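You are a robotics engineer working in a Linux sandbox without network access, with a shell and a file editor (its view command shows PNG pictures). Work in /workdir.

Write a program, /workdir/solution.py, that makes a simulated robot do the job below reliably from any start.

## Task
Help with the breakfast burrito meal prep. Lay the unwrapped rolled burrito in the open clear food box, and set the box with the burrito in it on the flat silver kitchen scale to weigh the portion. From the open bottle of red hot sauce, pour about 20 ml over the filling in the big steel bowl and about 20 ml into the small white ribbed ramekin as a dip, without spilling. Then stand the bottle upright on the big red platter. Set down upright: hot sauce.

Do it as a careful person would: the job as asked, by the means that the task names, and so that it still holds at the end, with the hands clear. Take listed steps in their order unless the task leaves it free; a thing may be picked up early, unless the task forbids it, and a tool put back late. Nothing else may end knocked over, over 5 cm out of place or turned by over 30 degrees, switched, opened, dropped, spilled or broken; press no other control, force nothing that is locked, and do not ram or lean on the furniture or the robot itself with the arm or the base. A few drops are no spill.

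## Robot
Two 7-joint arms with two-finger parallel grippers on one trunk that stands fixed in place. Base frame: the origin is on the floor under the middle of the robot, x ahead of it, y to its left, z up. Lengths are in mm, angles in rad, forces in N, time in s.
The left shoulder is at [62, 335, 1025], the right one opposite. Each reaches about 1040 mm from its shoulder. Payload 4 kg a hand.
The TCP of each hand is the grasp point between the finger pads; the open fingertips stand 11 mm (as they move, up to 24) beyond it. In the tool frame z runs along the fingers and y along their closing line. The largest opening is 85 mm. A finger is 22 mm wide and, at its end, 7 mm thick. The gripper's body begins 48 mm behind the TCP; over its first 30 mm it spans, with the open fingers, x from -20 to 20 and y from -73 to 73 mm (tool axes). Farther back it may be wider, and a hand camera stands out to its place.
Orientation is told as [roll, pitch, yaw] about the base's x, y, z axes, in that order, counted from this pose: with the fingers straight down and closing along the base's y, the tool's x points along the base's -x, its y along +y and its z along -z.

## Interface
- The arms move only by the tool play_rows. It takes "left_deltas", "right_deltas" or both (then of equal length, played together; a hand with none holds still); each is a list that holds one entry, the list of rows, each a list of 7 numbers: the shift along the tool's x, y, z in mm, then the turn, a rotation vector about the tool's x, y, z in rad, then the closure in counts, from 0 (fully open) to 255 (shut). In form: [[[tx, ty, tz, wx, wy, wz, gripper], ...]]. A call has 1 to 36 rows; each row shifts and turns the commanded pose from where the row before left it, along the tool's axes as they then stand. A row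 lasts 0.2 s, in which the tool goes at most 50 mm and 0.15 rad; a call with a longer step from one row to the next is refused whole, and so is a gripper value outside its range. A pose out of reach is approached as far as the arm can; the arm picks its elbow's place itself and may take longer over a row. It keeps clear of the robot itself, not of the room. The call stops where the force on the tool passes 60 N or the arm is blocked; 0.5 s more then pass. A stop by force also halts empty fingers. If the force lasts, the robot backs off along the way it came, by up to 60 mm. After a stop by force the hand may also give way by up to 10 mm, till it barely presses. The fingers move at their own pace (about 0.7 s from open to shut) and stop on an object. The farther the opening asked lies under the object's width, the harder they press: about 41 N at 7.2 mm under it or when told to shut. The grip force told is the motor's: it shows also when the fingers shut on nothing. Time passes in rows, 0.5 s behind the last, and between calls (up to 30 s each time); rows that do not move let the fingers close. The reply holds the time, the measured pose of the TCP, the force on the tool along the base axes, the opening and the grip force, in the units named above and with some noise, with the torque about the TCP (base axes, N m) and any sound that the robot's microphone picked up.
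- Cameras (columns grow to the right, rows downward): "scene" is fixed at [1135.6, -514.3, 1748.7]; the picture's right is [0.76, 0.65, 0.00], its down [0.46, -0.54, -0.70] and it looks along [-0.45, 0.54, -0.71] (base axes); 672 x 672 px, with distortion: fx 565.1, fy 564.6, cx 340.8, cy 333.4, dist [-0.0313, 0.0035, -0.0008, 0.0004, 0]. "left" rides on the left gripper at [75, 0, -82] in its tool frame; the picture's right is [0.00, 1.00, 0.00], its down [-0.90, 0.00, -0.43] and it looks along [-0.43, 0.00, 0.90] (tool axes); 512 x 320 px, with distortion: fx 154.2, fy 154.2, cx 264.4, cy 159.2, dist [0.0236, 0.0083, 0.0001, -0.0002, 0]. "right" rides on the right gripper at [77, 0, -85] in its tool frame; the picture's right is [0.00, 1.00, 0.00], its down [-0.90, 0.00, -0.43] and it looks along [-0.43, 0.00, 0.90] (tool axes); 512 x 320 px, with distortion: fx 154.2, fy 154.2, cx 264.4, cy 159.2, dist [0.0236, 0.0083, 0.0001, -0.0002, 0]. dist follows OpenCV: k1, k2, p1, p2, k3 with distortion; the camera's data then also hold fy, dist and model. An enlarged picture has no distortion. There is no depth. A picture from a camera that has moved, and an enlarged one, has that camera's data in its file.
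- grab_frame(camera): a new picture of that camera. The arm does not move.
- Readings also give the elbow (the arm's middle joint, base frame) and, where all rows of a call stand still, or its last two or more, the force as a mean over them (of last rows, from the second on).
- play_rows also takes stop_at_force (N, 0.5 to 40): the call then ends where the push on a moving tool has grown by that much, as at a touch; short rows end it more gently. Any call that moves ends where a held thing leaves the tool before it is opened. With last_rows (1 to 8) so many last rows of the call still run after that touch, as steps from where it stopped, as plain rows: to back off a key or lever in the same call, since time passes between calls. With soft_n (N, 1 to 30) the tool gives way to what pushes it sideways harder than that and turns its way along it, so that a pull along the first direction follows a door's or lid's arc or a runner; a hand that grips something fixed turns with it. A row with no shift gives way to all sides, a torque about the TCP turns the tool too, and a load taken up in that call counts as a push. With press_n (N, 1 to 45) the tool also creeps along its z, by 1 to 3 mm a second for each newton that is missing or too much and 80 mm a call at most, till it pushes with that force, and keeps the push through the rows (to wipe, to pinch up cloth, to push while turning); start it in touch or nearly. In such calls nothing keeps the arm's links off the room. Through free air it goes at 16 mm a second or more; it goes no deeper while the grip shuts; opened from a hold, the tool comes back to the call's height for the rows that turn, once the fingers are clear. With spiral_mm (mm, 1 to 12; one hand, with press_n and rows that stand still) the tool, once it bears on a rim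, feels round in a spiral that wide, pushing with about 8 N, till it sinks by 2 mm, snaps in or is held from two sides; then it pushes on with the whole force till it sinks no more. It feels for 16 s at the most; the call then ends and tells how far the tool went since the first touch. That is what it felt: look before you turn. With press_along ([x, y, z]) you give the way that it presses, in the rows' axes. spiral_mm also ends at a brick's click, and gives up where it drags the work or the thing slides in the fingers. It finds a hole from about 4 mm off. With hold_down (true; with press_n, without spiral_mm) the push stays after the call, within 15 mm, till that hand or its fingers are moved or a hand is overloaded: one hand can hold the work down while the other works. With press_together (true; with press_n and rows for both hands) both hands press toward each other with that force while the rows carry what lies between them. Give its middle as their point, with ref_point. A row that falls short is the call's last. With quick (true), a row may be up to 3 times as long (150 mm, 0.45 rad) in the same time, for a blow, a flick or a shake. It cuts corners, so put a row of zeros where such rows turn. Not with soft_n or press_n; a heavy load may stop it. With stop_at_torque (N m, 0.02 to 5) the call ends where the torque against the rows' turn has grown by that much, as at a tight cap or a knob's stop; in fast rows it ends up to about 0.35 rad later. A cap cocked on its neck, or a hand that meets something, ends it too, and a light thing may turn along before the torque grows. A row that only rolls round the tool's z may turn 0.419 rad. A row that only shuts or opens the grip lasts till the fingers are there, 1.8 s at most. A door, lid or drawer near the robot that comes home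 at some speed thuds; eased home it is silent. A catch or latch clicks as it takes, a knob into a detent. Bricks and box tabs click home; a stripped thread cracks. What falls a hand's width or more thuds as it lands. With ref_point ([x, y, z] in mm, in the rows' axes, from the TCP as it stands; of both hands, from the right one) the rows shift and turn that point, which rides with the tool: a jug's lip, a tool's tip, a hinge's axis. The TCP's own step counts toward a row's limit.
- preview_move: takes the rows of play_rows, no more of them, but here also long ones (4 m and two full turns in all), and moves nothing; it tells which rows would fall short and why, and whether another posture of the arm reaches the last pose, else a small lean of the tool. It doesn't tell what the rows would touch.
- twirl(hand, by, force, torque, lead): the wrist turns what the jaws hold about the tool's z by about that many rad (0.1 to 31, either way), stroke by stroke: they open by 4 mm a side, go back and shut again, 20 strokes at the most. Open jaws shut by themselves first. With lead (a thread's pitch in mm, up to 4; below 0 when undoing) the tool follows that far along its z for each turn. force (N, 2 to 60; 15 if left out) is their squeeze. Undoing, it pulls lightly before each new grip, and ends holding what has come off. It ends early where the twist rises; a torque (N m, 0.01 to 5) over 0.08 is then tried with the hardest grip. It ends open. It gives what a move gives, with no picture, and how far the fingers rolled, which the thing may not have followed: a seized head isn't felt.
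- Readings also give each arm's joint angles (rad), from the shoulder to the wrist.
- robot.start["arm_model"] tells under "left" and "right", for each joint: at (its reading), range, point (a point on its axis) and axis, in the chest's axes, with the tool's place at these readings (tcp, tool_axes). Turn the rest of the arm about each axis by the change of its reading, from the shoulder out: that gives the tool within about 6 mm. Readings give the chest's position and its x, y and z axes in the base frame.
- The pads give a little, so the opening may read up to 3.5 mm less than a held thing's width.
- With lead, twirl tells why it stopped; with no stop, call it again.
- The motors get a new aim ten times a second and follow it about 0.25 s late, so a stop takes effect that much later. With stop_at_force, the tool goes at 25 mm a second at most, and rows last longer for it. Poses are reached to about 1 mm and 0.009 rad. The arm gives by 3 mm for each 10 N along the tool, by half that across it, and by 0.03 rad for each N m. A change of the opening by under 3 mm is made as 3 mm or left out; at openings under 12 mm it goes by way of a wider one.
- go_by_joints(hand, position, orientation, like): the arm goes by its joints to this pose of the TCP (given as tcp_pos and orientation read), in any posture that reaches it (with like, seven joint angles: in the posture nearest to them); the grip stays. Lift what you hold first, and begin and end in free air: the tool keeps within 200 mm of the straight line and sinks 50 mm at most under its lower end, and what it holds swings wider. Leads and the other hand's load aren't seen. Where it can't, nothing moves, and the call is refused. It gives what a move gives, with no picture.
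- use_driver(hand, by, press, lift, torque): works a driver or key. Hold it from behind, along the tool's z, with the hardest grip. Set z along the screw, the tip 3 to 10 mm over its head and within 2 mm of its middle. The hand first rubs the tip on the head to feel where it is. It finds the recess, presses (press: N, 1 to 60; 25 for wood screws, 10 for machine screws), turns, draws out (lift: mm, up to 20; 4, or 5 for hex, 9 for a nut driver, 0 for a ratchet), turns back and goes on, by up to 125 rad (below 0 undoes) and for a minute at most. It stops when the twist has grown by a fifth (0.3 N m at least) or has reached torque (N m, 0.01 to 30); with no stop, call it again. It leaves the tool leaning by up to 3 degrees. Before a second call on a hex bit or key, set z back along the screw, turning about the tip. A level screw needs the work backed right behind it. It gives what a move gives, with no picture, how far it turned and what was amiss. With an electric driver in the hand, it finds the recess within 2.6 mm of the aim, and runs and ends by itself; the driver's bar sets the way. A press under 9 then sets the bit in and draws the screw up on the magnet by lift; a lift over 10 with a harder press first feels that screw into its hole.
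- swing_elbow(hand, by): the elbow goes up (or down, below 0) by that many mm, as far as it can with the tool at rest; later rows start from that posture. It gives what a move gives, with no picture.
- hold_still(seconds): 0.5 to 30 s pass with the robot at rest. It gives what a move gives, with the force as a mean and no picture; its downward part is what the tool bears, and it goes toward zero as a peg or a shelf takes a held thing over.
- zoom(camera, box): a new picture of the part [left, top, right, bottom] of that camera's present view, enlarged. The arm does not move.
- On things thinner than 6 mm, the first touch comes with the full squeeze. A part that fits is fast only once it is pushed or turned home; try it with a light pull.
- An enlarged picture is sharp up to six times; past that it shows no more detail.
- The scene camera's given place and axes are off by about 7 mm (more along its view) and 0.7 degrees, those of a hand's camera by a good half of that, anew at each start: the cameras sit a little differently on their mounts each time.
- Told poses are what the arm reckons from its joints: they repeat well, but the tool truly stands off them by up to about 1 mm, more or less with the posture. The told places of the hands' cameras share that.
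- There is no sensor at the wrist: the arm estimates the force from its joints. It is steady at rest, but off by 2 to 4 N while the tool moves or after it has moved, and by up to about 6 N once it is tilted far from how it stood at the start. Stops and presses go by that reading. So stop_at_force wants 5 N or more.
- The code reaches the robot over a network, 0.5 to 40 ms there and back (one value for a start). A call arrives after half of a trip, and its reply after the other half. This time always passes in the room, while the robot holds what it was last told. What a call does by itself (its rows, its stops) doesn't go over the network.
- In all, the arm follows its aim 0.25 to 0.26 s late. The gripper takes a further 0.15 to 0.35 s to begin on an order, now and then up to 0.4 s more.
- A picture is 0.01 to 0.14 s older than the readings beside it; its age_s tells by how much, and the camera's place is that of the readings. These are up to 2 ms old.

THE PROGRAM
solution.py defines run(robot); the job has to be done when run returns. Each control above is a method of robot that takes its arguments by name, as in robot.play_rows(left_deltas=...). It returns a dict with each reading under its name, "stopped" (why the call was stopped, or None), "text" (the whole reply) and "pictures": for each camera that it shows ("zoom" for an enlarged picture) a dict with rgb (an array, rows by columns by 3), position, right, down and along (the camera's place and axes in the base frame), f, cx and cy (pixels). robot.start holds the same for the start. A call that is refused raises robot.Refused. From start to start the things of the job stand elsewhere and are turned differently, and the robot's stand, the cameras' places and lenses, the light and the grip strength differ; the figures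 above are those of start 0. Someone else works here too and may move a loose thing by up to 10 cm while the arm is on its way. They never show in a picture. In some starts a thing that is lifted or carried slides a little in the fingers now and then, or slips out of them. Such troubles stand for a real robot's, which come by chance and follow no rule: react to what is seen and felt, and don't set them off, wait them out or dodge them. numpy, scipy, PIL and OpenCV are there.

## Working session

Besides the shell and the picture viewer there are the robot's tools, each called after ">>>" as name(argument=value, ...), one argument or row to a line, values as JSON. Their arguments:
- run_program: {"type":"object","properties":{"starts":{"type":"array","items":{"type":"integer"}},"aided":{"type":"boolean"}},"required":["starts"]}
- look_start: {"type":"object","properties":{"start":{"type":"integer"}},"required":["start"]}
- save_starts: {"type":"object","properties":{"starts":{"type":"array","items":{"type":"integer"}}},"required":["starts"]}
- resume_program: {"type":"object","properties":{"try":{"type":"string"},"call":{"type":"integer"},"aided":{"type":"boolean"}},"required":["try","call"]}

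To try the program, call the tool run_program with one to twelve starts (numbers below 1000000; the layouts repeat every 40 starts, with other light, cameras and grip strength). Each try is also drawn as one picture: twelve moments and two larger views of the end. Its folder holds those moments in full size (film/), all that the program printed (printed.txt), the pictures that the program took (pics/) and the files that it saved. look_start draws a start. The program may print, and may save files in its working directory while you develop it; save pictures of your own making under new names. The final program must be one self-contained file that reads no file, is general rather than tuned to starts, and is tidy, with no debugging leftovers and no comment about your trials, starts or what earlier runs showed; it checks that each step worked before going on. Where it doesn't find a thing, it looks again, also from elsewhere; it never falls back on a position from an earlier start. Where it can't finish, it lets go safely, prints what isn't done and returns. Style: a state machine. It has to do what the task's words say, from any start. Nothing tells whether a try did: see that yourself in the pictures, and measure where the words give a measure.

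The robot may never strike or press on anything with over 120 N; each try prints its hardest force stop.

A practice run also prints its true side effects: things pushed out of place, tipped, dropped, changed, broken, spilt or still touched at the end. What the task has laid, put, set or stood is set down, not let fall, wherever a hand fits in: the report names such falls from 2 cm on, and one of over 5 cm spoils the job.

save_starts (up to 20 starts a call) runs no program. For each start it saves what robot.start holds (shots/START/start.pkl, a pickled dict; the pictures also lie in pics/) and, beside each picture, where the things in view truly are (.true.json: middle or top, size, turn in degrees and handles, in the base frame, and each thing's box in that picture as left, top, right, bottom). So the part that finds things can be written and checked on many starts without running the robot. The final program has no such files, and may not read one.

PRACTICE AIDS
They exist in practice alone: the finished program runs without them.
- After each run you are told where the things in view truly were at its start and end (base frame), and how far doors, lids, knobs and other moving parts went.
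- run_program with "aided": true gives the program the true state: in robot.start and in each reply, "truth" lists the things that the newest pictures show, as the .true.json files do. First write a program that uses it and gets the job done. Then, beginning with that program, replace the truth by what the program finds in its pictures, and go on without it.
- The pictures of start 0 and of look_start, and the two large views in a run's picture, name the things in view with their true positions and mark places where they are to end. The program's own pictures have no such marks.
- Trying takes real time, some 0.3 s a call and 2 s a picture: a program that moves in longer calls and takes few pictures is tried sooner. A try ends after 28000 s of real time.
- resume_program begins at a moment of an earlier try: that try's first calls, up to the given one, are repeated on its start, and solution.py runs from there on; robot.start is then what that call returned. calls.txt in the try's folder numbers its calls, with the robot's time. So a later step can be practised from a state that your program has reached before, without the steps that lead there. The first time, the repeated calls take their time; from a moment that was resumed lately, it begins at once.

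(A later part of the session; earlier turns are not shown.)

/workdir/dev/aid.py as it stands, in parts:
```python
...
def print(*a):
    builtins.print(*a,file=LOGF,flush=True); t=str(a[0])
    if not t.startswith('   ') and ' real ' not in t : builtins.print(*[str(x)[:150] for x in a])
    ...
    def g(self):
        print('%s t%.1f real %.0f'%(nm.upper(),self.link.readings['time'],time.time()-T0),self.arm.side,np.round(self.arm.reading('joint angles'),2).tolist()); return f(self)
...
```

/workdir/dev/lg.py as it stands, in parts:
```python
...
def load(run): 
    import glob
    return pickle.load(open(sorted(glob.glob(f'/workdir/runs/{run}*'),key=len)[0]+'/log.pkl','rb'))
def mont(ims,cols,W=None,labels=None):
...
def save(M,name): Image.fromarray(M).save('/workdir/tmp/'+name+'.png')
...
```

>>> run_program(
  starts=[3,11,20,28,36],
  aided=true,
)

```text
start 3: the program ran to its end; ended at 442 s after 279 calls; force stops 0; side effects: none; picture: runs/033_start3/film.png
truly, at the start (base frame, mm): rolled burrito middle [766.0, 72.0, 932.0]; food box top [833.0, 313.0, 914.0], turned -106.0 degrees; food box middle [833.0, 313.0, 940.0], turned -106.0 degrees; kitchen scale pan top [648.0, 310.0, 928.0], turned -90.0 degrees; hot sauce bottle middle [699.0, -268.0, 1001.0], turned 141.0 degrees; steel mixing bowl middle [1004.0, -157.0, 963.0], turned 180.0 degrees; ramekin middle [930.0, 100.0, 933.0], turned 180.0 degrees; red platter top [664.0, -19.0, 914.0], turned 180.0 degrees; kitchen scale tare button middle [544.0, 255.0, 929.0], slid to -0.0 (shut 0.0, open 2.0); lid middle [600.0, -280.0, 919.0], turned 180.0 degrees; kitchen scale middle [630.0, 310.0, 919.0], turned -90.0 degrees
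truly, at the end (base frame, mm): rolled burrito middle [655.0, 321.0, 947.0]; food box top [650.0, 314.0, 932.0], turned 0.0 degrees; food box middle [650.0, 314.0, 958.0], turned 0.0 degrees; kitchen scale pan top [648.0, 310.0, 928.0], turned -90.0 degrees; hot sauce bottle middle [665.0, 1.0, 1005.0], turned 166.0 degrees; steel mixing bowl middle [1004.0, -157.0, 963.0], turned 180.0 degrees; ramekin middle [930.0, 100.0, 933.0], turned 180.0 degrees; red platter top [664.0, -19.0, 914.0], turned 180.0 degrees
truly, parts that move: kitchen scale tare button slides from 0 (shut) to 2 (open) mm: -0 at the start, -0 to -0 on the way, -0 at the end; island right drawer slides from 0 (shut) to 360 (open) mm: 0 at the start, 0 to 0 on the way, 0 at the end
TAKE_BOX: the box is not in the fingers
TAKE_BOTTLE: the bottle has slid in the fingers
GAUGE bowl 58.9 aside -75 left
BREAK t279.9 after 8 of 14 pouring
BREAK t302.3 after 5 of 8 pouring
Poured about 20 ml into the bowl.
BREAK t311.6 after 3 of 25 pouring
BREAK t315.7 after 13 of 23 pouring
POUR: play_rows was refused: broken off (wrapper)
GAUGE ramekin 43.6 aside -75 left
BREAK hold
BREAK hold
BREAK hold
Poured about 20 ml into the ramekin.
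The job is done.

start 11: the program ran to its end; ended at 408 s after 283 calls; force stops 0; side effects: none; picture: runs/033_start11/film.png
truly, at the start (base frame, mm): rolled burrito middle [716.0, 172.0, 932.0]; food box middle [841.0, 474.0, 940.0], turned -138.0 degrees; kitchen scale pan top [598.0, 410.0, 928.0], turned -90.0 degrees; hot sauce bottle middle [678.0, -207.0, 1001.0], turned -14.0 degrees; steel mixing bowl middle [954.0, -57.0, 963.0], turned 180.0 degrees; ramekin middle [946.0, 277.0, 933.0], turned -177.0 degrees; red platter top [614.0, 81.0, 914.0], turned 180.0 degrees; lid middle [550.0, -180.0, 919.0], turned 180.0 degrees; kitchen scale tare button middle [494.0, 355.0, 929.0], slid to -0.0 (shut 0.0, open 2.0); red platter middle [614.0, 101.0, 922.0], turned 180.0 degrees
truly, at the end (base frame, mm): rolled burrito middle [605.0, 413.0, 947.0]; food box top [600.0, 408.0, 932.0], turned -180.0 degrees; food box middle [600.0, 408.0, 958.0], turned -180.0 degrees; kitchen scale pan top [598.0, 410.0, 928.0], turned -90.0 degrees; hot sauce bottle middle [615.0, 102.0, 1005.0], turned 25.0 degrees; steel mixing bowl middle [954.0, -57.0, 963.0], turned 180.0 degrees; ramekin middle [946.0, 277.0, 933.0], turned -177.0 degrees; red platter top [614.0, 81.0, 914.0], turned 180.0 degrees
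truly, parts that move: kitchen scale tare button slides from 0 (shut) to 2 (open) mm: -0 at the start, -0 to -0 on the way, -0 at the end
BREAK t93.7 after 7 of 8 
TAKE_BURRITO: play_rows was refused: broken off (wrapper)
GAUGE bowl 76.7 aside -75 left
BREAK t214.5 after 1 of 13 pouring
BREAK t217.2 after 6 of 13 pouring
POUR: play_rows was refused: broken off (wrapper)
GAUGE bowl 79.5 aside 75 left
BREAK t291.9 after 7 of 13 pouring
BREAK hold
BREAK hold
Poured about 23 ml into the bowl.
GAUGE ramekin None aside -75 left
BREAK t346.8 after 4 of 14 pouring
Poured about 21 ml into the ramekin.
The job is done.

start 20: the program ran to its end; ended at 360 s after 238 calls; force stops 0; side effects: none; picture: runs/033_start20/film.png
truly, at the start (base frame, mm): rolled burrito middle [716.0, 22.0, 932.0]; food box top [947.0, 372.0, 914.0], turned 136.0 degrees; food box middle [947.0, 372.0, 940.0], turned 136.0 degrees; kitchen scale pan top [598.0, 260.0, 928.0], turned -90.0 degrees; hot sauce bottle middle [628.0, -323.0, 1001.0], turned 177.0 degrees; steel mixing bowl middle [954.0, -207.0, 963.0], turned 180.0 degrees; ramekin middle [916.0, 120.0, 933.0], turned -94.0 degrees; red platter top [614.0, -69.0, 914.0], turned 180.0 degrees; kitchen scale tare button middle [494.0, 205.0, 929.0], slid to -0.0 (shut 0.0, open 2.0); kitchen scale middle [580.0, 260.0, 919.0], turned -90.0 degrees; lid middle [550.0, -330.0, 919.0], turned 180.0 degrees; red platter middle [614.0, -49.0, 922.0], turned 180.0 degrees
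truly, at the end (base frame, mm): rolled burrito middle [604.0, 266.0, 947.0]; food box top [598.0, 262.0, 932.0], turned 180.0 degrees; food box middle [598.0, 262.0, 958.0], turned 180.0 degrees; kitchen scale pan top [598.0, 260.0, 928.0], turned -90.0 degrees; hot sauce bottle middle [609.0, -47.0, 1005.0], turned 161.0 degrees; steel mixing bowl middle [954.0, -207.0, 963.0], turned 180.0 degrees; ramekin middle [916.0, 120.0, 933.0], turned -94.0 degrees; red platter top [614.0, -69.0, 914.0], turned 180.0 degrees
truly, parts that move: kitchen scale tare button slides from 0 (shut) to 2 (open) mm: -0 at the start, -0 to -0 on the way, -0 at the end; island right drawer slides from 0 (shut) to 360 (open) mm: 0 at the start, 0 to 0 on the way, 0 at the end; island middle top drawer slides from 0 (shut) to 360 (open) mm: 0 at the start, 0 to 0 on the way, 0 at the end
BREAK t181.8 after 3 of 4 
TAKE_BOTTLE: play_rows was refused: broken off (wrapper)
BREAK t190.9 after 2 of 10 
TAKE_BOTTLE: play_rows was refused: broken off (wrapper)
GAUGE bowl 73.2 aside -75 left
BREAK hold
Poured about 21 ml into the bowl.
BREAK t276.0 after 8 of 24 pouring
GAUGE ramekin 48.3 aside -75 left
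BREAK t298.4 after 8 of 14 pouring
BREAK hold
Poured about 19 ml into the ramekin.
The job is done.

start 28: the program ran to its end; ended at 521 s after 340 calls; force stops 0; side effects: none; picture: runs/033_start28/film.png
truly, at the start (base frame, mm): rolled burrito middle [716.0, 72.0, 932.0]; food box top [912.0, 303.0, 914.0], turned -146.0 degrees; food box middle [912.0, 303.0, 940.0], turned -146.0 degrees; kitchen scale pan top [598.0, 310.0, 928.0], turned -90.0 degrees; hot sauce bottle middle [659.0, -286.0, 1001.0], turned -122.0 degrees; steel mixing bowl middle [954.0, -157.0, 963.0], turned 180.0 degrees; ramekin middle [891.0, 130.0, 933.0], turned -92.0 degrees; red platter top [614.0, -19.0, 914.0], turned 180.0 degrees; kitchen scale tare button middle [494.0, 255.0, 929.0], slid to -0.0 (shut 0.0, open 2.0); lid middle [550.0, -280.0, 919.0], turned 180.0 degrees; kitchen scale middle [580.0, 310.0, 919.0], turned -90.0 degrees; red platter middle [614.0, 1.0, 922.0], turned 180.0 degrees
truly, at the end (base frame, mm): rolled burrito middle [607.0, 309.0, 947.0]; food box top [599.0, 305.0, 932.0], turned 180.0 degrees; food box middle [599.0, 305.0, 958.0], turned 180.0 degrees; kitchen scale pan top [598.0, 310.0, 928.0], turned -90.0 degrees; hot sauce bottle middle [613.0, -1.0, 1005.0], turned -107.0 degrees; steel mixing bowl middle [954.0, -157.0, 963.0], turned 180.0 degrees; ramekin middle [891.0, 130.0, 933.0], turned -92.0 degrees; red platter top [614.0, -19.0, 914.0], turned 180.0 degrees
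truly, parts that move: kitchen scale tare button slides from 0 (shut) to 2 (open) mm: -0 at the start, -0 to -0 on the way, -0 at the end
BREAK t135.0 after 9 of 10 
TAKE_BOX: play_rows was refused: broken off (wrapper)
BREAK t148.6 after 1 of 5 
TAKE_BOX: play_rows was refused: broken off (wrapper)
BREAK t168.8 after 1 of 6 
TAKE_BOX: play_rows was refused: broken off (wrapper)
GAUGE bowl 79.9 aside -75 left
BREAK hold
BREAK hold
Poured about 19 ml into the bowl.
GAUGE ramekin 59.1 aside -75 left
BREAK t309.7 after 3 of 14 pouring
BREAK t312.9 after 8 of 12 pouring
POUR: play_rows was refused: broken off (wrapper)
GAUGE ramekin 59.9 aside -75 left
BREAK t383.6 after 1 of 14 pouring
BREAK t385.7 after 3 of 13 pouring
BREAK t389.5 after 10 of 23 pouring
POUR: play_rows was refused: broken off (wrapper)
GAUGE ramekin 60.1 aside -75 left
BREAK t459.8 after 3 of 14 pouring
BREAK hold
Poured about 19 ml into the ramekin.
The job is done.

start 36: the program ran to its end; ended at 370 s after 241 calls; force stops 0; side effects: none; picture: runs/033_start36/film.png
truly, at the start (base frame, mm): rolled burrito middle [716.0, 22.0, 932.0]; food box top [946.0, 384.0, 914.0], turned 140.0 degrees; food box middle [946.0, 384.0, 940.0], turned 140.0 degrees; kitchen scale pan top [598.0, 260.0, 928.0], turned -90.0 degrees; hot sauce bottle middle [708.0, -360.0, 1001.0], turned 138.0 degrees; steel mixing bowl middle [954.0, -207.0, 963.0], turned 180.0 degrees; ramekin middle [980.0, 196.0, 933.0], turned 121.0 degrees; red platter top [614.0, -69.0, 914.0], turned 180.0 degrees; kitchen scale tare button middle [494.0, 205.0, 929.0], slid to -0.0 (shut 0.0, open 2.0); kitchen scale middle [580.0, 260.0, 919.0], turned -90.0 degrees; red platter middle [614.0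, -49.0, 922.0], turned 180.0 degrees; lid middle [550.0, -330.0, 919.0], turned 180.0 degrees
truly, at the end (base frame, mm): rolled burrito middle [604.0, 267.0, 947.0]; food box top [600.0, 261.0, 932.0], turned 180.0 degrees; food box middle [600.0, 261.0, 958.0], turned 180.0 degrees; kitchen scale pan top [598.0, 260.0, 928.0], turned -90.0 degrees; hot sauce bottle middle [617.0, -52.0, 1005.0], turned 157.0 degrees; steel mixing bowl middle [954.0, -207.0, 963.0], turned 180.0 degrees; ramekin middle [980.0, 196.0, 933.0], turned 121.0 degrees; red platter top [614.0, -69.0, 914.0], turned 180.0 degrees
truly, parts that move: kitchen scale tare button slides from 0 (shut) to 2 (open) mm: -0 at the start, -0 to -0 on the way, -0 at the end
BREAK t113.1 after 1 of 14 
LAY_BURRITO: play_rows was refused: broken off (wrapper)
GAUGE bowl 74.8 aside -75 left
BREAK t257.7 after 8 of 13 pouring
BREAK t262.6 after 6 of 13 
Poured about 21 ml into the bowl.
BREAK t289.7 after 7 of 24 pouring
GAUGE ramekin None aside -75 left
Poured about 19 ml into the ramekin.
BREAK t330.2 after 14 of 26 pouring
The job is done.
```

```bash
cd /workdir; for s in 11 36; do echo == $s; awk '/^POUR t/{p=1} p' runs/033_start$s/log.txt | grep -v "sight\|joints" | cut -c1-130; done
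```

```text
== 11
POUR t194.6 real 566 left [0.71, 0.8, -0.01, 1.58, -0.01, -0.55, 0.01]
   neck t202.4 tilt 44.95 True slide -1.2 gap 56.5 w 45.2 true [ 81.3  -0.2 -23.6] tilt 45
   neck t205.6 tilt 71.80 True slide -1.8 gap 49.8 w 45.2 true [ 81.5   0.5 -23.5] tilt 72
   neck t206.8 tilt 75.93 True slide -1.8 gap 45.0 w 45.2 true [ 81.3  -0.1 -23.9] tilt 76
   neck t207.9 tilt 78.63 True slide -2.0 gap 41.8 w 45.2 true [ 81.6   0.  -23.1] tilt 79
   neck t208.6 tilt 80.82 True slide -1.8 gap 40.2 w 45.2 true [ 81.8   1.1 -23.5] tilt 81
   neck t209.3 tilt 82.32 True slide -2.0 gap 39.2 w 45.2 true [ 81.3   0.1 -23.5] tilt 83
   neck t210.0 tilt 83.71 True slide -2.0 gap 35.8 w 45.2 true [ 81.5   0.1 -23.1] tilt 84
   neck t210.8 tilt 84.49 True slide -1.8 gap 34.2 w 45.2 true [ 81.8  -0.1 -23.3] tilt 85
   neck t211.5 tilt 85.04 True slide -1.8 gap 32.8 w 45.2 true [ 81.6   0.5 -23.3] tilt 85
   neck t212.3 tilt 85.75 True slide -2.2 gap 31.2 w 45.2 true [ 82.    0.2 -23.3] tilt 86
   neck t213.0 tilt 86.20 True slide -2.0 gap 28.8 w 45.2 true [ 81.5   1.  -23.5] tilt 86
   neck t213.7 tilt 86.66 True slide -1.8 gap 21.0 w 45.2 true [ 81.5   0.6 -23.6] tilt 87
GAUGE bowl 76.7 aside -75 left
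BREAK t214.5 after 1 of 13 pouring
BREAK t217.2 after 6 of 13 pouring
POUR: play_rows was refused: broken off (wrapper)
RECOVER t222.5 real 685 left [0.38, 0.74, 0.2, 1.22, -0.1, -0.13, -0.05]
TAKE_BOTTLE t236.8 real 720 left [0.7, 0.7, -0.02, 1.85, -0.02, -0.72, 0.03]
   neck t272.5 tilt 0.14 True slide 0.5 gap 56.2 w 45.5 true [ 82.8  -1.7 -23.3] tilt 1
POUR t272.5 real 800 left [0.7, 0.8, -0.02, 1.57, 0.01, -0.55, 0.0]
   neck t278.0 tilt 44.95 True slide 0.0 gap 57.0 w 45.5 true [ 84.1  -1.6 -23. ] tilt 46
   neck t281.2 tilt 71.78 True slide -0.8 gap 50.5 w 45.5 true [ 84.5  -1.2 -23.7] tilt 73
   neck t282.5 tilt 75.90 True slide -0.8 gap 45.2 w 45.5 true [ 84.2  -1.7 -23.2] tilt 77
   neck t283.6 tilt 79.18 True slide -0.8 gap 43.0 w 45.5 true [ 85.1  -1.4 -23.8] tilt 80
   neck t284.8 tilt 81.18 True slide -0.5 gap 40.8 w 45.5 true [ 84.8  -2.  -23.6] tilt 82
   neck t285.5 tilt 82.69 True slide -1.0 gap 38.2 w 45.5 true [ 84.7  -1.7 -23.7] tilt 84
   neck t286.2 tilt 84.19 True slide -0.5 gap 34.5 w 45.5 true [ 84.7  -1.5 -23.6] tilt 85
   neck t286.9 tilt 84.86 True slide -0.8 gap 32.2 w 45.5 true [ 84.5  -1.9 -23.6] tilt 86
   neck t287.7 tilt 85.49 True slide -1.0 gap 29.5 w 45.5 true [ 84.3  -0.8 -23.4] tilt 86
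   neck t288.4 tilt 85.38 True slide -0.8 gap 27.0 w 45.5 true [ 84.4  -1.4 -23.4] tilt 86
   neck t289.1 tilt 86.14 True slide -1.0 gap 23.5 w 45.5 true [ 84.7  -1.4 -23.2] tilt 87
   neck t289.9 tilt 86.49 True slide -0.8 gap 16.5 w 45.5 true [ 84.3  -1.  -24. ] tilt 87
GAUGE bowl 79.5 aside 75 left
BREAK t291.9 after 7 of 13 pouring
   neck t294.9 tilt 44.74 True slide -0.5 gap 37.2 w 45.5 true [ 83.2  -2.  -23.2] tilt 46
BREAK hold
   creep -4.15>-4.27 -0.78>-1.01 -0.58>-1.01 -0.38>-1.01 -0.18>-0.27 0.02>-0.38 0.22>-0.38 0.42>0.35 end 0.35
   held 90.77 for 90.42 keep 59.5 [-73.1 -16.9 170. ]
BREAK hold
   neck t322.4 tilt 85.57 True slide -0.5 gap 40.5 w 45.5 true [ 84.7  -1.  -23.5] tilt 86
Poured about 23 ml into the bowl.
POUR t327.7 real 1319 left [0.44, 0.76, -0.18, 1.2, 0.16, -0.11, -0.02]
   neck t336.2 tilt 45.30 True slide 0.2 gap 56.8 w 45.5 true [ 81.7  -0.2 -22.9] tilt 45
   neck t340.4 tilt 88.06 True slide -0.5 gap 26.5 w 45.5 true [ 82.5   0.6 -22.5] tilt 88
   neck t341.1 tilt 88.62 True slide -0.5 gap 25.8 w 45.5 true [ 83.3   0.7 -22.9] tilt 88
   neck t341.8 tilt 88.93 True slide -0.5 gap 26.0 w 45.5 true [ 82.5   0.5 -22.8] tilt 88
   neck t342.6 tilt 89.48 True slide -0.5 gap 26.8 w 45.5 true [ 82.4   0.1 -22.9] tilt 89
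   neck t343.3 tilt 89.92 True slide -0.5 gap 25.8 w 45.5 true [ 83.1   0.4 -23.1] tilt 89
   neck t344.0 tilt 90.44 True slide -0.5 gap 26.5 w 45.5 true [ 83.3  -0.  -23.4] tilt 90
   neck t344.7 tilt 90.94 True slide -0.2 gap 26.0 w 45.5 true [ 83.2   0.4 -23.3] tilt 90
   neck t345.5 tilt 91.45 True slide -0.2 gap 26.0 w 45.5 true [ 82.3   0.1 -23.1] tilt 91
GAUGE ramekin None aside -75 left
BREAK t346.8 after 4 of 14 pouring
   neck t350.5 tilt 45.09 True slide 0.5 gap 41.2 w 45.5 true [ 82.5   0.  -22.9] tilt 45
   creep -3.64>-3.63 -0.91>-0.67 -0.71>-0.67 -0.51>-0.67 -0.31>-0.30 -0.11>-0.30 0.09>0.08 end 0.08
   held 93.49 for 93.41 keep 36.4 [  0.   0. 100.]
   puddle True
Poured about 21 ml into the ramekin.
STAND_BOTTLE t374.1 real 1620 left [-0.44, 0.91, -0.53, 1.25, 0.56, -0.21, -0.09]
   neck t379.0 tilt 0.19 True slide 0.5 gap 39.5 w 45.5 true [ 82.4  -0.7 -22.7] tilt 0
INSPECT t387.4 real 1652 left [0.71, 0.19, -0.17, 2.25, -1.13, -0.92, 0.68]
FINISH t403.1 real 1688 left [0.09, -0.24, 0.18, 2.02, 0.13, 0.63, -0.13]
The job is done.
== 36
POUR t229.2 real 724 left [0.82, 1.06, -0.0, 0.96, -0.0, -0.19, 0.01]
   neck t236.6 tilt 45.10 True slide -1.5 gap 32.5 w 45.2 true [ 81.5   0.3 -22.5] tilt 45
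   neck t239.9 tilt 72.18 True slide -1.5 gap 47.8 w 45.2 true [ 82.4   0.2 -22.5] tilt 72
   neck t241.1 tilt 76.04 True slide -1.5 gap 44.2 w 45.2 true [ 82.1   0.1 -22.5] tilt 76
   neck t242.3 tilt 78.55 True slide -1.5 gap 33.5 w 45.2 true [ 82.   -0.3 -22.9] tilt 79
   neck t243.0 tilt 79.21 True slide -1.5 gap 33.5 w 45.2 true [ 82.   -0.4 -22.2] tilt 79
   neck t243.8 tilt 79.83 True slide -1.5 gap 33.5 w 45.2 true [ 81.9   0.2 -22.3] tilt 80
   neck t244.6 tilt 80.61 True slide -1.5 gap 33.5 w 45.2 true [ 81.8   0.2 -22.6] tilt 81
   neck t245.4 tilt 80.97 True slide -1.8 gap 34.0 w 45.2 true [ 81.9  -0.4 -22.8] tilt 81
   neck t246.1 tilt 81.71 True slide -1.5 gap 33.8 w 45.2 true [ 81.8   0.2 -22.5] tilt 82
   neck t246.9 tilt 82.37 True slide -1.8 gap 33.5 w 45.2 true [ 82.    0.1 -22.6] tilt 82
   neck t247.7 tilt 83.21 True slide -1.5 gap 34.0 w 45.2 true [ 82.   -1.1 -22.5] tilt 83
   neck t248.4 tilt 83.60 True slide -1.5 gap 34.2 w 45.2 true [ 82.   -0.5 -23.3] tilt 84
   neck t250.0 tilt 84.33 True slide -2.0 gap 32.5 w 45.2 true [ 81.6  -0.8 -22.9] tilt 84
   neck t250.8 tilt 84.83 True slide -2.0 gap 32.0 w 45.2 true [ 81.8  -0.2 -22.9] tilt 85
   neck t251.7 tilt 85.43 True slide -1.8 gap 30.5 w 45.2 true [ 81.7  -0.1 -22.4] tilt 85
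   neck t252.4 tilt 85.75 True slide -1.5 gap 27.8 w 45.2 true [ 81.6  -0.4 -22.3] tilt 86
   neck t253.2 tilt 86.38 True slide -1.8 gap 26.2 w 45.2 true [ 82.4  -0.2 -22.5] tilt 86
   neck t254.0 tilt 86.86 True slide -2.0 gap 22.0 w 45.2 true [ 82.3  -0.  -22.4] tilt 87
   neck t255.5 tilt 87.35 True slide -1.8 gap 10.0 w 45.2 true [ 81.9   0.1 -22.4] tilt 87
GAUGE bowl 74.8 aside -75 left
BREAK t257.7 after 8 of 13 pouring
   neck t260.6 tilt 45.25 True slide -1.5 gap 10.0 w 45.2 true [ 81.8   0.4 -22.4] tilt 45
BREAK t262.6 after 6 of 13 
   creep -4.04>-3.95 -0.99>-0.92 -0.79>-0.92 -0.59>-0.92 -0.39>-0.42 -0.19>-0.45 0.01>0.12 end 0.12
   held 91.07 for 90.95 keep 54.8 [-56.2  49.7 170. ]
   neck t287.7 tilt 86.79 True slide -1.5 gap 34.8 w 45.2 true [ 82.3   0.2 -22.2] tilt 87
Poured about 21 ml into the bowl.
BREAK t289.7 after 7 of 24 pouring
POUR t294.9 real 1258 left [0.15, 1.09, -0.64, 0.63, 0.12, 0.24, 0.46]
   neck t301.6 tilt 44.85 True slide -2.0 gap 21.0 w 44.8 true [ 81.8  -0.4 -23.1] tilt 45
   neck t306.2 tilt 88.34 True slide -1.8 gap 10.0 w 44.8 true [ 81.4  -0.8 -22.8] tilt 88
GAUGE ramekin None aside -75 left
   neck t309.4 tilt 45.01 True slide -1.8 gap 21.5 w 44.8 true [ 81.8  -0.4 -23.1] tilt 45
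   creep -3.62>-3.42 -1.10>-1.13 -0.87>-1.13 -0.64>-0.63 -0.44>-0.63 -0.24>-0.14 end -0.14
   held 93.69 for 93.83 keep 33.8 [  0.   0. 100.]
   puddle True
Poured about 19 ml into the ramekin.
BREAK t330.2 after 14 of 26 pouring
STAND_BOTTLE t334.4 real 1516 left [-0.35, 1.04, -0.7, 1.03, 0.19, -0.07, 0.43]
   neck t339.7 tilt 0.58 True slide -1.5 gap 33.5 w 44.5 true [ 81.7  -0.1 -23.5] tilt 1
INSPECT t349.6 real 1549 left [-0.01, 0.32, -0.74, 2.18, -0.26, -0.63, 0.39]
FINISH t364.4 real 1581 left [0.36, -0.25, 0.18, 2.02, 0.14, 0.65, -0.13]
The job is done.
```

```bash
cd /workdir/dev; python - <<'E'
from lg import *
L=load('033_start11')
N=[d for d in L if d['tag'] in('neck','held') and d['read']['time']>286]
N=[d for d in N if d['read']['time']<376]
save(mont([d['rgb'] for d in N],6,300,['%s t%.0f'%(d['tag'],d['read']['time']) for d in N]),'m')
E
sed -n '/^class Neck/,/^def /p' ../src/b_vision.py
```

```text
class Neck:
    """The neck of the bottle in the hand, seen from the side."""

    def __init__(self, view, collar, axis):
        self.view, self.axis = view, axis
        self.across = np.cross(collar - view.position, axis)
        self.across /= -np.copysign(np.linalg.norm(self.across), self.across[2])     # downward
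        facing = np.cross(self.across, axis)
        facing *= np.sign(facing @ (view.position - collar))
        angles, heights = rad(np.arange(-50, 51, 4))[:, None], np.arange(-45, 24, NECK_GRAIN)
        arc = COLLAR_RADIUS * (np.sin(angles) * self.across + np.cos(angles) * facing)
        profile = self.red(collar + heights[:, None, None] * axis + arc).mean(axis=1)
        lags = np.abs(np.arange(-9, 9.1, NECK_GRAIN))
        inside, outside = lags < 2.4, lags > 5
        band = np.convolve(profile, inside / inside.sum() - outside / outside.sum(), "same")
        best = np.argmax(band - np.abs(heights) / 150)
        self.found, self.slide = band[best] > 0.3, heights[best]
        self.collar = collar + self.slide * axis

    def red(self, points, least=0.33):
        rgb, seen = self.view.sample(points)
        return ((redness(cv2.GaussianBlur(rgb, (0, 0), 1)) > least) * seen).astype(np.uint8)

    def sauce_gap(self):
        """How far short of the collar the sauce along the lower side of the tipped bottle ends."""
        depths, offsets = np.arange(10, 60, NECK_GRAIN), np.arange(1.5, 25, NECK_GRAIN)
        glass = offsets < np.interp(depths, (30, 64), (11, BOTTLE_RADIUS))[:, None]
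        least = np.interp(depths, (35, 41), (0.33, 0.23))[:, None]      # the shoulder's sheen makes the sauce paler
        red = self.red(self.collar - depths[:, None, None] * self.axis + offsets[:, None] * self.across, least) * glass
        _, labels = cv2.connectedComponents(red)
        sauce = np.isin(labels, np.setdiff1d(labels[depths > 52], 0))
        return depths[sauce.sum(axis=1) * NECK_GRAIN > 0.7].min(initial=depths[-1])
```

View /workdir/tmp/m.png

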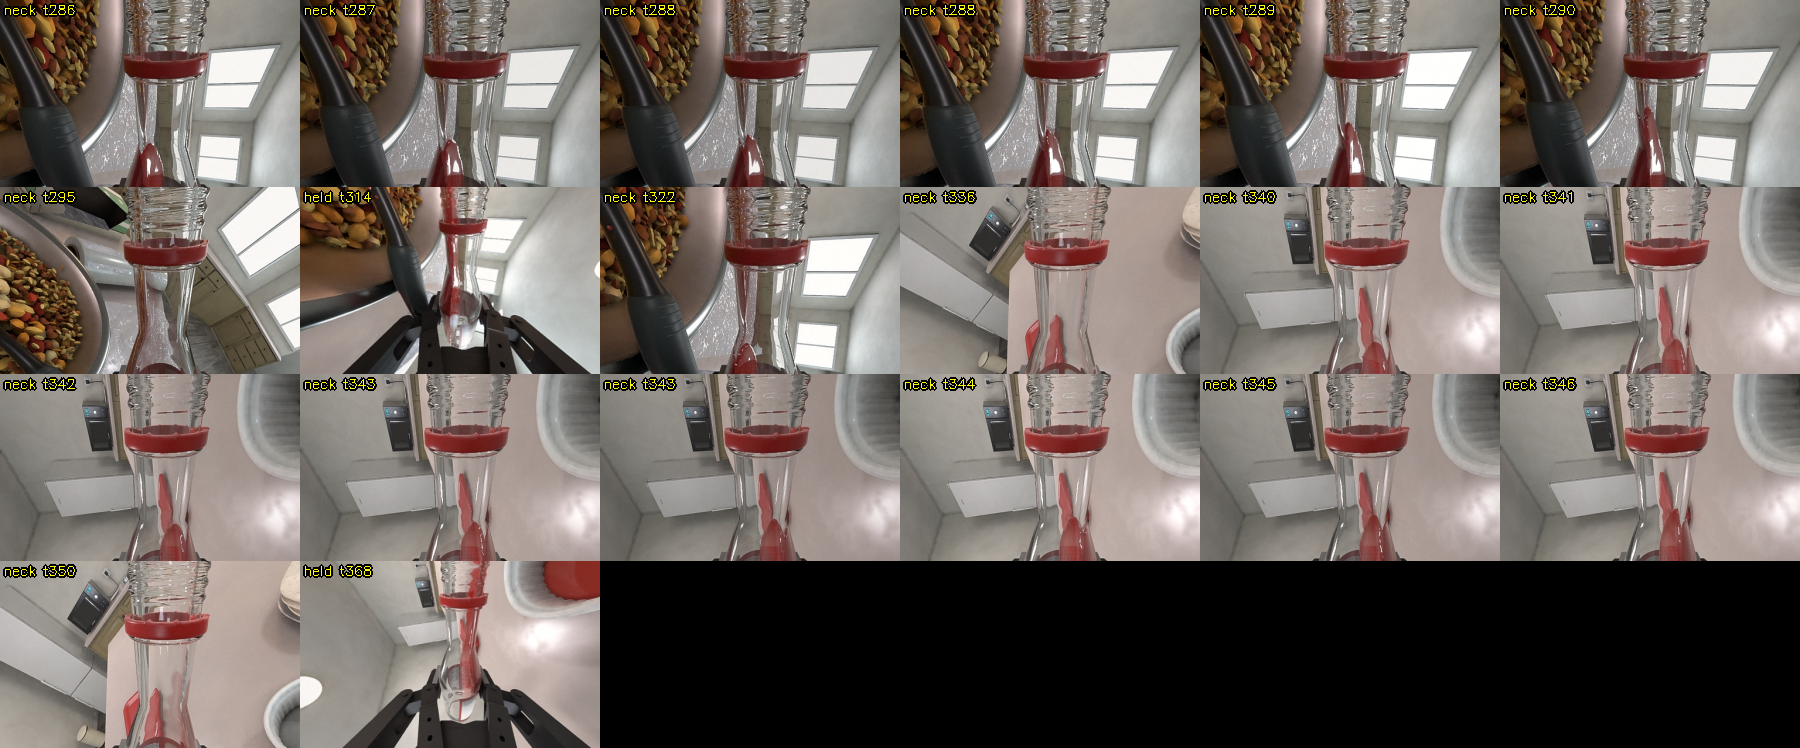

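```bash
cd /workdir/dev; cat > lean.py <<'E'
import re,glob,sys,numpy as np
for r in sorted(glob.glob('/workdir/runs/0[23]*/log.txt')):
    if int(r.split('/')[-2][:3])<int(sys.argv[1]): continue
    out=[];d=[];g=[]
    for l in open(r):
        m=re.match(r'   neck t\S+ tilt (\S+) True slide \S+ gap (\S+) .* tilt (\d+)',l)
        if m and float(m[1])>40: d.append(int(m[3])-float(m[1])); g.append(float(m[2]))
        if l.startswith('TAKE_BOTTLE'): out.append('|'); d=[]
        if l.startswith('POUR t'): d=[]; g=[]
        if l.startswith('GAUGE'):
            w=l.split(); out.append('%s %s a%s off %+.2f(%d)'%(w[1][0],w[2],w[4],np.mean(d) if d else 9,len(d))+(' gaps %s'%g if w[2]=='None' else ''))
        m=re.match(r'   held (\S+) for (\S+) keep (\S+)',l)
        if m: out.append('[%+.2f k%s]'%(float(m[1])-float(m[2]),m[3]))
    print(r.split('/')[-2],' '.join(out).replace('| |','|').replace('| |','|'))
E
python lean.py 20
```

```text
020_start10 | b 82.0 a75 off +0.28(12) [+0.25 k62.0] r 54.1 a-75 off -0.30(9) |
020_start11 | b 74.0 a-75 off +0.06(13) [-0.01 k54.0] r 52.1 a-75 off +0.05(7) |
020_start14 
020_start15 
020_start16 | b 63.3 a-75 off -0.13(12) [+0.12 k43.3] r None a-75 off -0.13(2) gaps [55.0, 20.5] |
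020_start17 | b 61.8 a-75 off -0.04(12) [-0.26 k41.8] r None a-75 off -0.14(4) gaps [59.8, 33.8, 53.5, 10.0] |
021_start10 | b 79.4 a-75 off +0.03(13) [+0.16 k59.4] r 55.5 a-75 off +0.13(6) [+0.19 k36.8] |
021_start11 | b 69.9 a-75 off -0.32(13) [+0.17 k49.9] | [+0.33 k49.9] | [+0.12 k49.9] r 46.7 a-75 off -0.18(7) [+0.13 k27.9] |
021_start14 | b 69.3 a-75 off -0.75(14) [+0.12 k49.3] r 57.1 a-75 off -1.34(3) [+0.27 k28.4] |
021_start17 | b 62.6 a-75 off -0.01(12) [-0.09 k42.6] r None a-75 off -0.13(7) gaps [53.2, 36.5, 33.5, 31.8, 24.5, 31.0, 38.0] [-0.04 k23.3] |
021_start18 | b 78.3 a-75 off +0.05(14) [-0.10 k58.3] r 58.8 a75 off -0.19(6) [+0.23 k38.9] |
021_start19 | b 60.8 a-75 off +0.14(17) [+0.41 k40.8] r 34.9 a75 off -0.03(6) [+0.10 k16.5] | [+0.21 k16.5] |
022_start14 | b 81.4 a-75 off +0.51(13) [-0.06 k61.4] r 59.1 a-75 off +0.18(7) [+0.00 k40.5]
022_start15 | b 60.0 a-75 off +0.02(10) [+0.05 k40.0] r 35.9 a-75 off -0.17(6) [+0.07 k17.8]
022_start20 | b 72.5 a-75 off -0.04(15) [+0.26 k52.5] | r 50.4 a-75 off +0.06(6) [+0.03 k30.5] |
022_start21 | b 68.0 a-75 off +0.07(13) [+0.18 k48.0] r 45.3 a-75 off +0.13(7) [-0.01 k26.0]
022_start22 | b 67.0 a-75 off -0.02(12) [+0.19 k47.0] | r 44.7 a-75 off -1.00(6) [+0.13 k25.2]
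022_start23 
022_start24 | b 76.5 a-75 off -0.02(12) [+0.27 k56.5] r 53.9 a-75 off -0.17(5) [-0.15 k34.1]
022_start25 | b 81.8 a-75 off +0.11(14) [-0.01 k61.8] r 56.7 a-75 off -0.70(8) [-0.18 k39.3]
022_start26 | b 68.3 a75 off +0.44(10) [-0.16 k48.3] r 45.2 a-75 off -0.03(6) [+0.11 k27.3]
022_start27 | b 66.2 a-75 off -0.04(17) [-0.03 k46.2] r None a-75 off -0.16(2) gaps [54.5, 18.5] [+0.12 k26.3]
022_start28 | b 80.2 a-75 off +0.25(13) [+0.35 k60.2] r 54.7 a-75 off +0.26(6) [+0.13 k36.1]
022_start29 | b 73.0 a-75 off +0.41(15) [+0.39 k53.0] r None a-75 off +0.19(2) gaps [55.5, 16.8] [-0.17 k30.1]
023_start23 | b 80.2 a-75 off +0.12(13) [-0.08 k60.2] r 60.1 a-75 off +0.07(6) [+0.03 k40.4]
023_start30 | b 62.0 a-75 off -0.08(16) [+0.02 k42.0] r 39.8 a-75 off -0.12(6) [-0.11 k20.9]
023_start31 | b 59.2 a-75 off +0.28(16) [+0.26 k39.2] r None a-75 off -0.03(2) gaps [40.0, 13.2] [+0.17 k17.5]
023_start32 | b 67.5 a-75 off -0.41(13) [+0.10 k47.5] r None a-75 off -0.28(2) gaps [17.5, 10.0] [-0.18 k26.8]
023_start33 | b 65.9 a75 off +0.24(13) [+0.17 k45.9] r 38.4 a-75 off -0.07(6) [+0.22 k21.5]
023_start34 | b 77.7 a-75 off +0.01(14) [+0.11 k57.7] r 55.9 a-75 off +0.00(6) [-0.02 k36.3]
023_start35 | b 60.0 a-75 off -0.07(13) [-0.11 k40.0] r 40.0 a-75 off -0.25(6) [+0.07 k20.4]
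023_start36 | b 75.7 a-75 off -0.04(15) [-0.11 k55.7] r None a-75 off -0.05(2) gaps [22.2, 10.0] [+0.09 k36.6]
023_start37 | b 60.9 a-75 off +0.14(12) [+0.17 k40.9] r 42.1 a-75 off +0.97(5) [+0.02 k20.9]
023_start38 | b 69.3 a-75 off -0.47(13) [+0.07 k49.3] r 52.4 a-75 off -0.70(4) [+0.05 k30.6] |
023_start39 | b 72.8 a75 off +0.76(13) [+0.06 k52.8] r 49.9 a-75 off +0.70(6) [+0.14 k31.1]
023_start6 
024_start0 | b 64.3 a75 off +0.28(12) [+0.11 k44.3] r 48.6 a-75 off +2.17(4) [+0.00 k26.1] |
024_start1 | b 73.7 a-75 off +0.67(11) [-0.14 k53.7] r 51.9 a-75 off +0.60(6) [+0.21 k33.3] |
024_start3 | b 57.7 a-75 off -0.07(13) [-0.09 k37.7] r 36.8 a-75 off -0.04(6) [+0.24 k17.6] |
024_start4 | b 68.4 a-75 off +0.64(12) [+0.32 k48.4] r 42.2 a-75 off +0.82(6) [+0.04 k24.1] |
024_start5 | b 73.9 a-75 off -0.09(12) [-0.06 k53.9] r 54.6 a75 off -0.04(5) [+0.36 k34.5] |
024_start7 | b 62.1 a-75 off -0.07(14) [+0.14 k42.1] r None a-75 off +0.00(6) gaps [59.0, 38.8, 37.2, 35.0, 32.0, 26.2] [+0.15 k21.1] |
025_start10 | b 78.0 a-75 off +0.03(14) [+0.08 k58.0] r 56.8 a-75 off -0.02(6) [-0.05 k37.0]
025_start11 | b 71.2 a-75 off -0.31(13) [-0.24 k51.2] r 52.0 a-75 off -0.23(7) [-0.06 k32.3]
025_start12 | b 65.9 a-75 off -0.08(13) [-0.08 k45.9] r 46.4 a-75 off -0.06(6) [-0.13 k26.4] |
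025_start13 | b 74.9 a-75 off -0.03(12) [-0.08 k54.9] r 55.1 a-75 off +0.01(6) [-0.26 k35.2]
025_start16 | b 62.6 a-75 off -0.43(12) [-0.24 k42.6] r 45.0 a-75 off -0.44(7) [+0.13 k24.8]
025_start17 | b 60.5 a-75 off -0.24(11) [-0.29 k40.5] r 41.1 a-75 off -0.37(5) [-0.41 k21.5]
025_start18 | b 77.1 a-75 off -0.30(13) [+0.06 k57.1] r None a-75 off -0.01(2) gaps [40.5, 16.2] [-0.07 k36.6]
025_start19 | b 61.0 a-75 off +0.07(18) [-0.27 k41.0] r None a-75 off -0.14(2) gaps [39.0, 15.8] [-0.13 k23.0]
025_start2 | b 66.4 a75 off +0.03(12) [-0.04 k46.4] r 43.6 a-75 off +0.08(6) [-0.20 k24.6]
025_start6 | b 67.5 a75 off -0.21(13) [+0.04 k47.5] | r None a-75 off -0.06(2) gaps [21.2, 10.0] [-0.17 k27.1]
025_start8 | b 73.6 a-75 off -0.02(12) [-0.31 k53.6] r 56.7 a-75 off -0.14(6) [-0.38 k36.5]
025_start9 | b 61.7 a-75 off -0.19(13) [-0.29 k41.7] r 43.4 a-75 off -0.22(6) [-0.37 k23.6]
027_start2000 | b 82.2 a75 off +1.05(12) [-0.18 k62.2] r 58.5 a-75 off +0.82(7) [-0.04 k40.2] |
027_start2002 | b 68.7 a75 off -0.12(13) [-0.14 k48.7] r 54.2 a75 off +1.11(4) [-0.29 k32.7] |
027_start2006 | b 66.4 a75 off +0.01(10) [-0.06 k46.4] | r 44.8 a75 off -0.17(6) [-0.17 k25.5] |
027_start2009 | b 70.5 a-75 off -0.15(11) [-0.17 k50.5] | r 51.2 a-75 off -0.17(5) [-0.03 k31.4] |
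027_start2013 | b 60.0 a-75 off -0.14(12) [-0.15 k40.0] r 40.0 a75 off +0.07(6) [+0.05 k20.3] |
027_start2017 | b 62.6 a-75 off -0.12(13) [-0.15 k42.6] r 41.5 a-75 off -0.24(6) [-0.05 k22.2] |
027_start2022 | | |
027_start2025 | b 59.5 a-75 off -0.23(12) [-0.20 k39.5] r 38.6 a-75 off +0.22(7) [-0.15 k19.3] |
028_start2022 | b 77.7 a-75 off -0.18(15) [+0.04 k57.7] | r 60.1 a75 off +0.23(5) [-0.18 k39.2] |
028_start2041 | b 67.3 a-75 off +0.03(14) [+0.03 k47.3] r 45.4 a-75 off +0.18(6) [-0.09 k26.0] |
028_start2047 | b 64.9 a-75 off +0.10(16) [+0.03 k44.9] r 44.2 a-75 off -0.04(5) [+0.23 k24.4] |
028_start2049 | b 84.6 a-75 off +0.08(14) [-0.04 k64.6] r 63.7 a-75 off -0.04(6) [+0.31 k44.1] |
028_start2053 | b 82.3 a-75 off -0.12(12) [-0.11 k62.3] r 62.5 a75 off +0.00(6) [-0.07 k42.7] |
028_start2057 | b 66.2 a-75 off +0.06(12) [-0.25 k46.2] r 47.9 a-75 off -0.06(5) [+0.26 k28.0] |
028_start2065 | b 67.8 a-75 off +0.02(16) [-0.09 k47.8] r 45.3 a-75 off -0.03(6) [+0.07 k26.4] |
028_start2080 | b 77.0 a75 off -0.03(12) [-0.11 k57.0] r 59.3 a-75 off +0.38(5) [-0.13 k38.9] |
033_start11 | b 76.7 a-75 off +0.23(12) | b 79.5 a75 off +0.90(12) [+0.35 k59.5] r None a-75 off -0.57(9) gaps [56.8, 26.5, 25.8, 26.0, 26.8, 25.8, 26.5, 26.0, 26.0] [+0.08 k36.4]
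033_start20 | | b 73.2 a-75 off +0.20(12) [+0.14 k53.2] r 48.3 a-75 off -0.35(8) [-0.09 k29.6]
033_start28 | b 79.9 a-75 off -0.09(13) [-0.14 k59.9] r 59.1 a-75 off +0.29(7) | r 59.9 a-75 off +0.31(6) | r 60.1 a-75 off +0.33(6) [-0.08 k40.4]
033_start3 | b 58.9 a-75 off -0.08(13) [+0.01 k38.9] | r 43.6 a-75 off +0.23(4) [+0.00 k22.0]
033_start36 | b 74.8 a-75 off -0.02(19) [+0.12 k54.8] r None a-75 off -0.10(2) gaps [21.0, 10.0] [-0.14 k33.8]
```

```bash
cd /workdir/dev; python - <<'E'
from lg import *
import re
ims=[];lab=[]
for r in ['020_start16','021_start17','022_start27','022_start29','023_start31','023_start32','023_start36','024_start7','025_start18','025_start19','025_start6','033_start36']:
    t=None
    for l in open('/workdir/runs/%s/log.txt'%r):
        m=re.match(r'   neck t(\S+)',l)
        if m: t=float(m[1])
        if l.startswith('GAUGE ramekin None'): break
    L=pickle.load(open('/workdir/runs/%s/log.pkl'%r,'rb'))
    N=[d for d in L if d['tag']=='neck' and abs(d['read']['time']-t)<0.11]
    ims.append(N[0]['rgb']); lab.append(r)
save(mont(ims,4,420,lab),'m')
E
```

```text
(no output)
```

View /workdir/tmp/m.png

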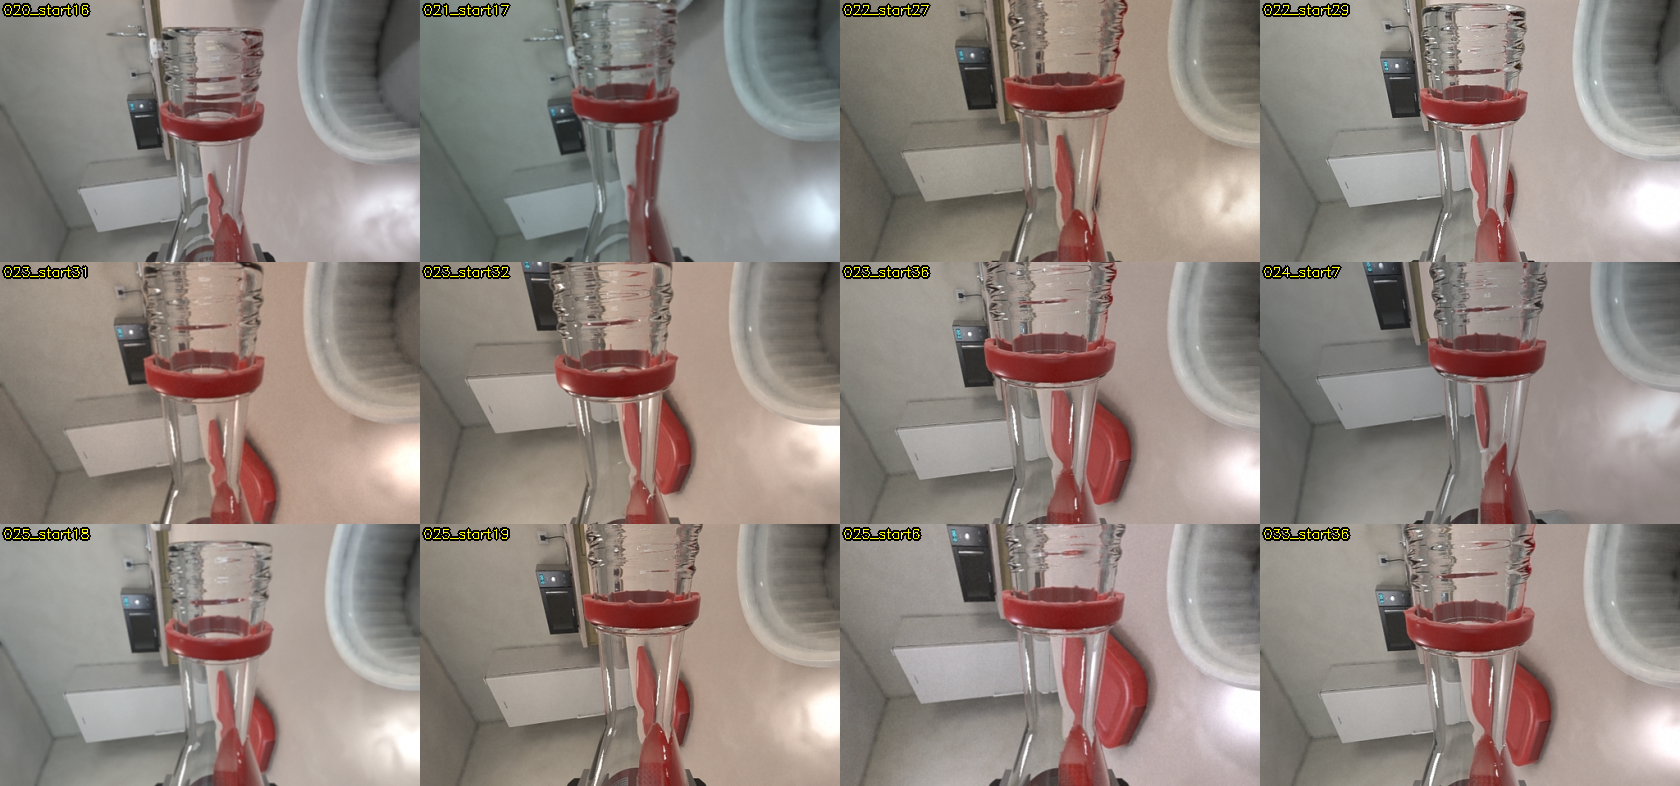

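```bash
cd /workdir/dev; cat > prog.py <<'E'
import re,glob,sys,numpy as np
import cv2
from lg import save
M=np.full((700,1400,3),255,np.uint8)
for r in sorted(glob.glob('/workdir/runs/0[23]*/log.txt')):
    if int(r.split('/')[-2][:3])<23: continue
    s=[]
    for l in open(r):
        m=re.match(r'   neck t\S+ tilt (\S+) True slide \S+ gap (\S+)',l)
        if m and float(m[1])>60: s.append((float(m[1]),float(m[2])))
        if l.startswith('POUR t'): s=[]
        if l.startswith('GAUGE') and 'None' not in l and len(s)>1:
            a=np.array(s); t=np.interp(21,(max(a[-1,1],12),a[-2,1]),(a[-1,0],a[-2,0])); k=l.split()[1]=='ramekin'
            pts=np.c_[(a[:,0]-t+8)*70+700*k,700-a[:,1]*12].astype(np.int32); pts=pts[a[:,0]-t>-8]
            cv2.polylines(M,[pts],False,(200,0,0) if k else (0,0,200),1,cv2.LINE_AA)
            if a[-2,1]>29.5: print(r.split('/')[-2],l.split()[1],' '.join('%.2f:%.1f'%(x-t,y) for x,y in a[-4:]))
for k in (0,1):
    for d in range(-8,2): cv2.line(M,((d+8)*70+700*k,0),((d+8)*70+700*k,700),(200,200,200)); cv2.putText(M,str(d),((d+8)*70+700*k,690),0,.5,(0,0,0))
for g in range(10,56,5): cv2.line(M,(0,700-g*12),(1400,700-g*12),(200,200,200)); cv2.putText(M,str(g),(0,700-g*12),0,.5,(0,0,0))
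save(M,'m')
E
python prog.py
```

```text
023_start38 ramekin -0.97:32.5 -0.19:30.8 0.18:10.0
```

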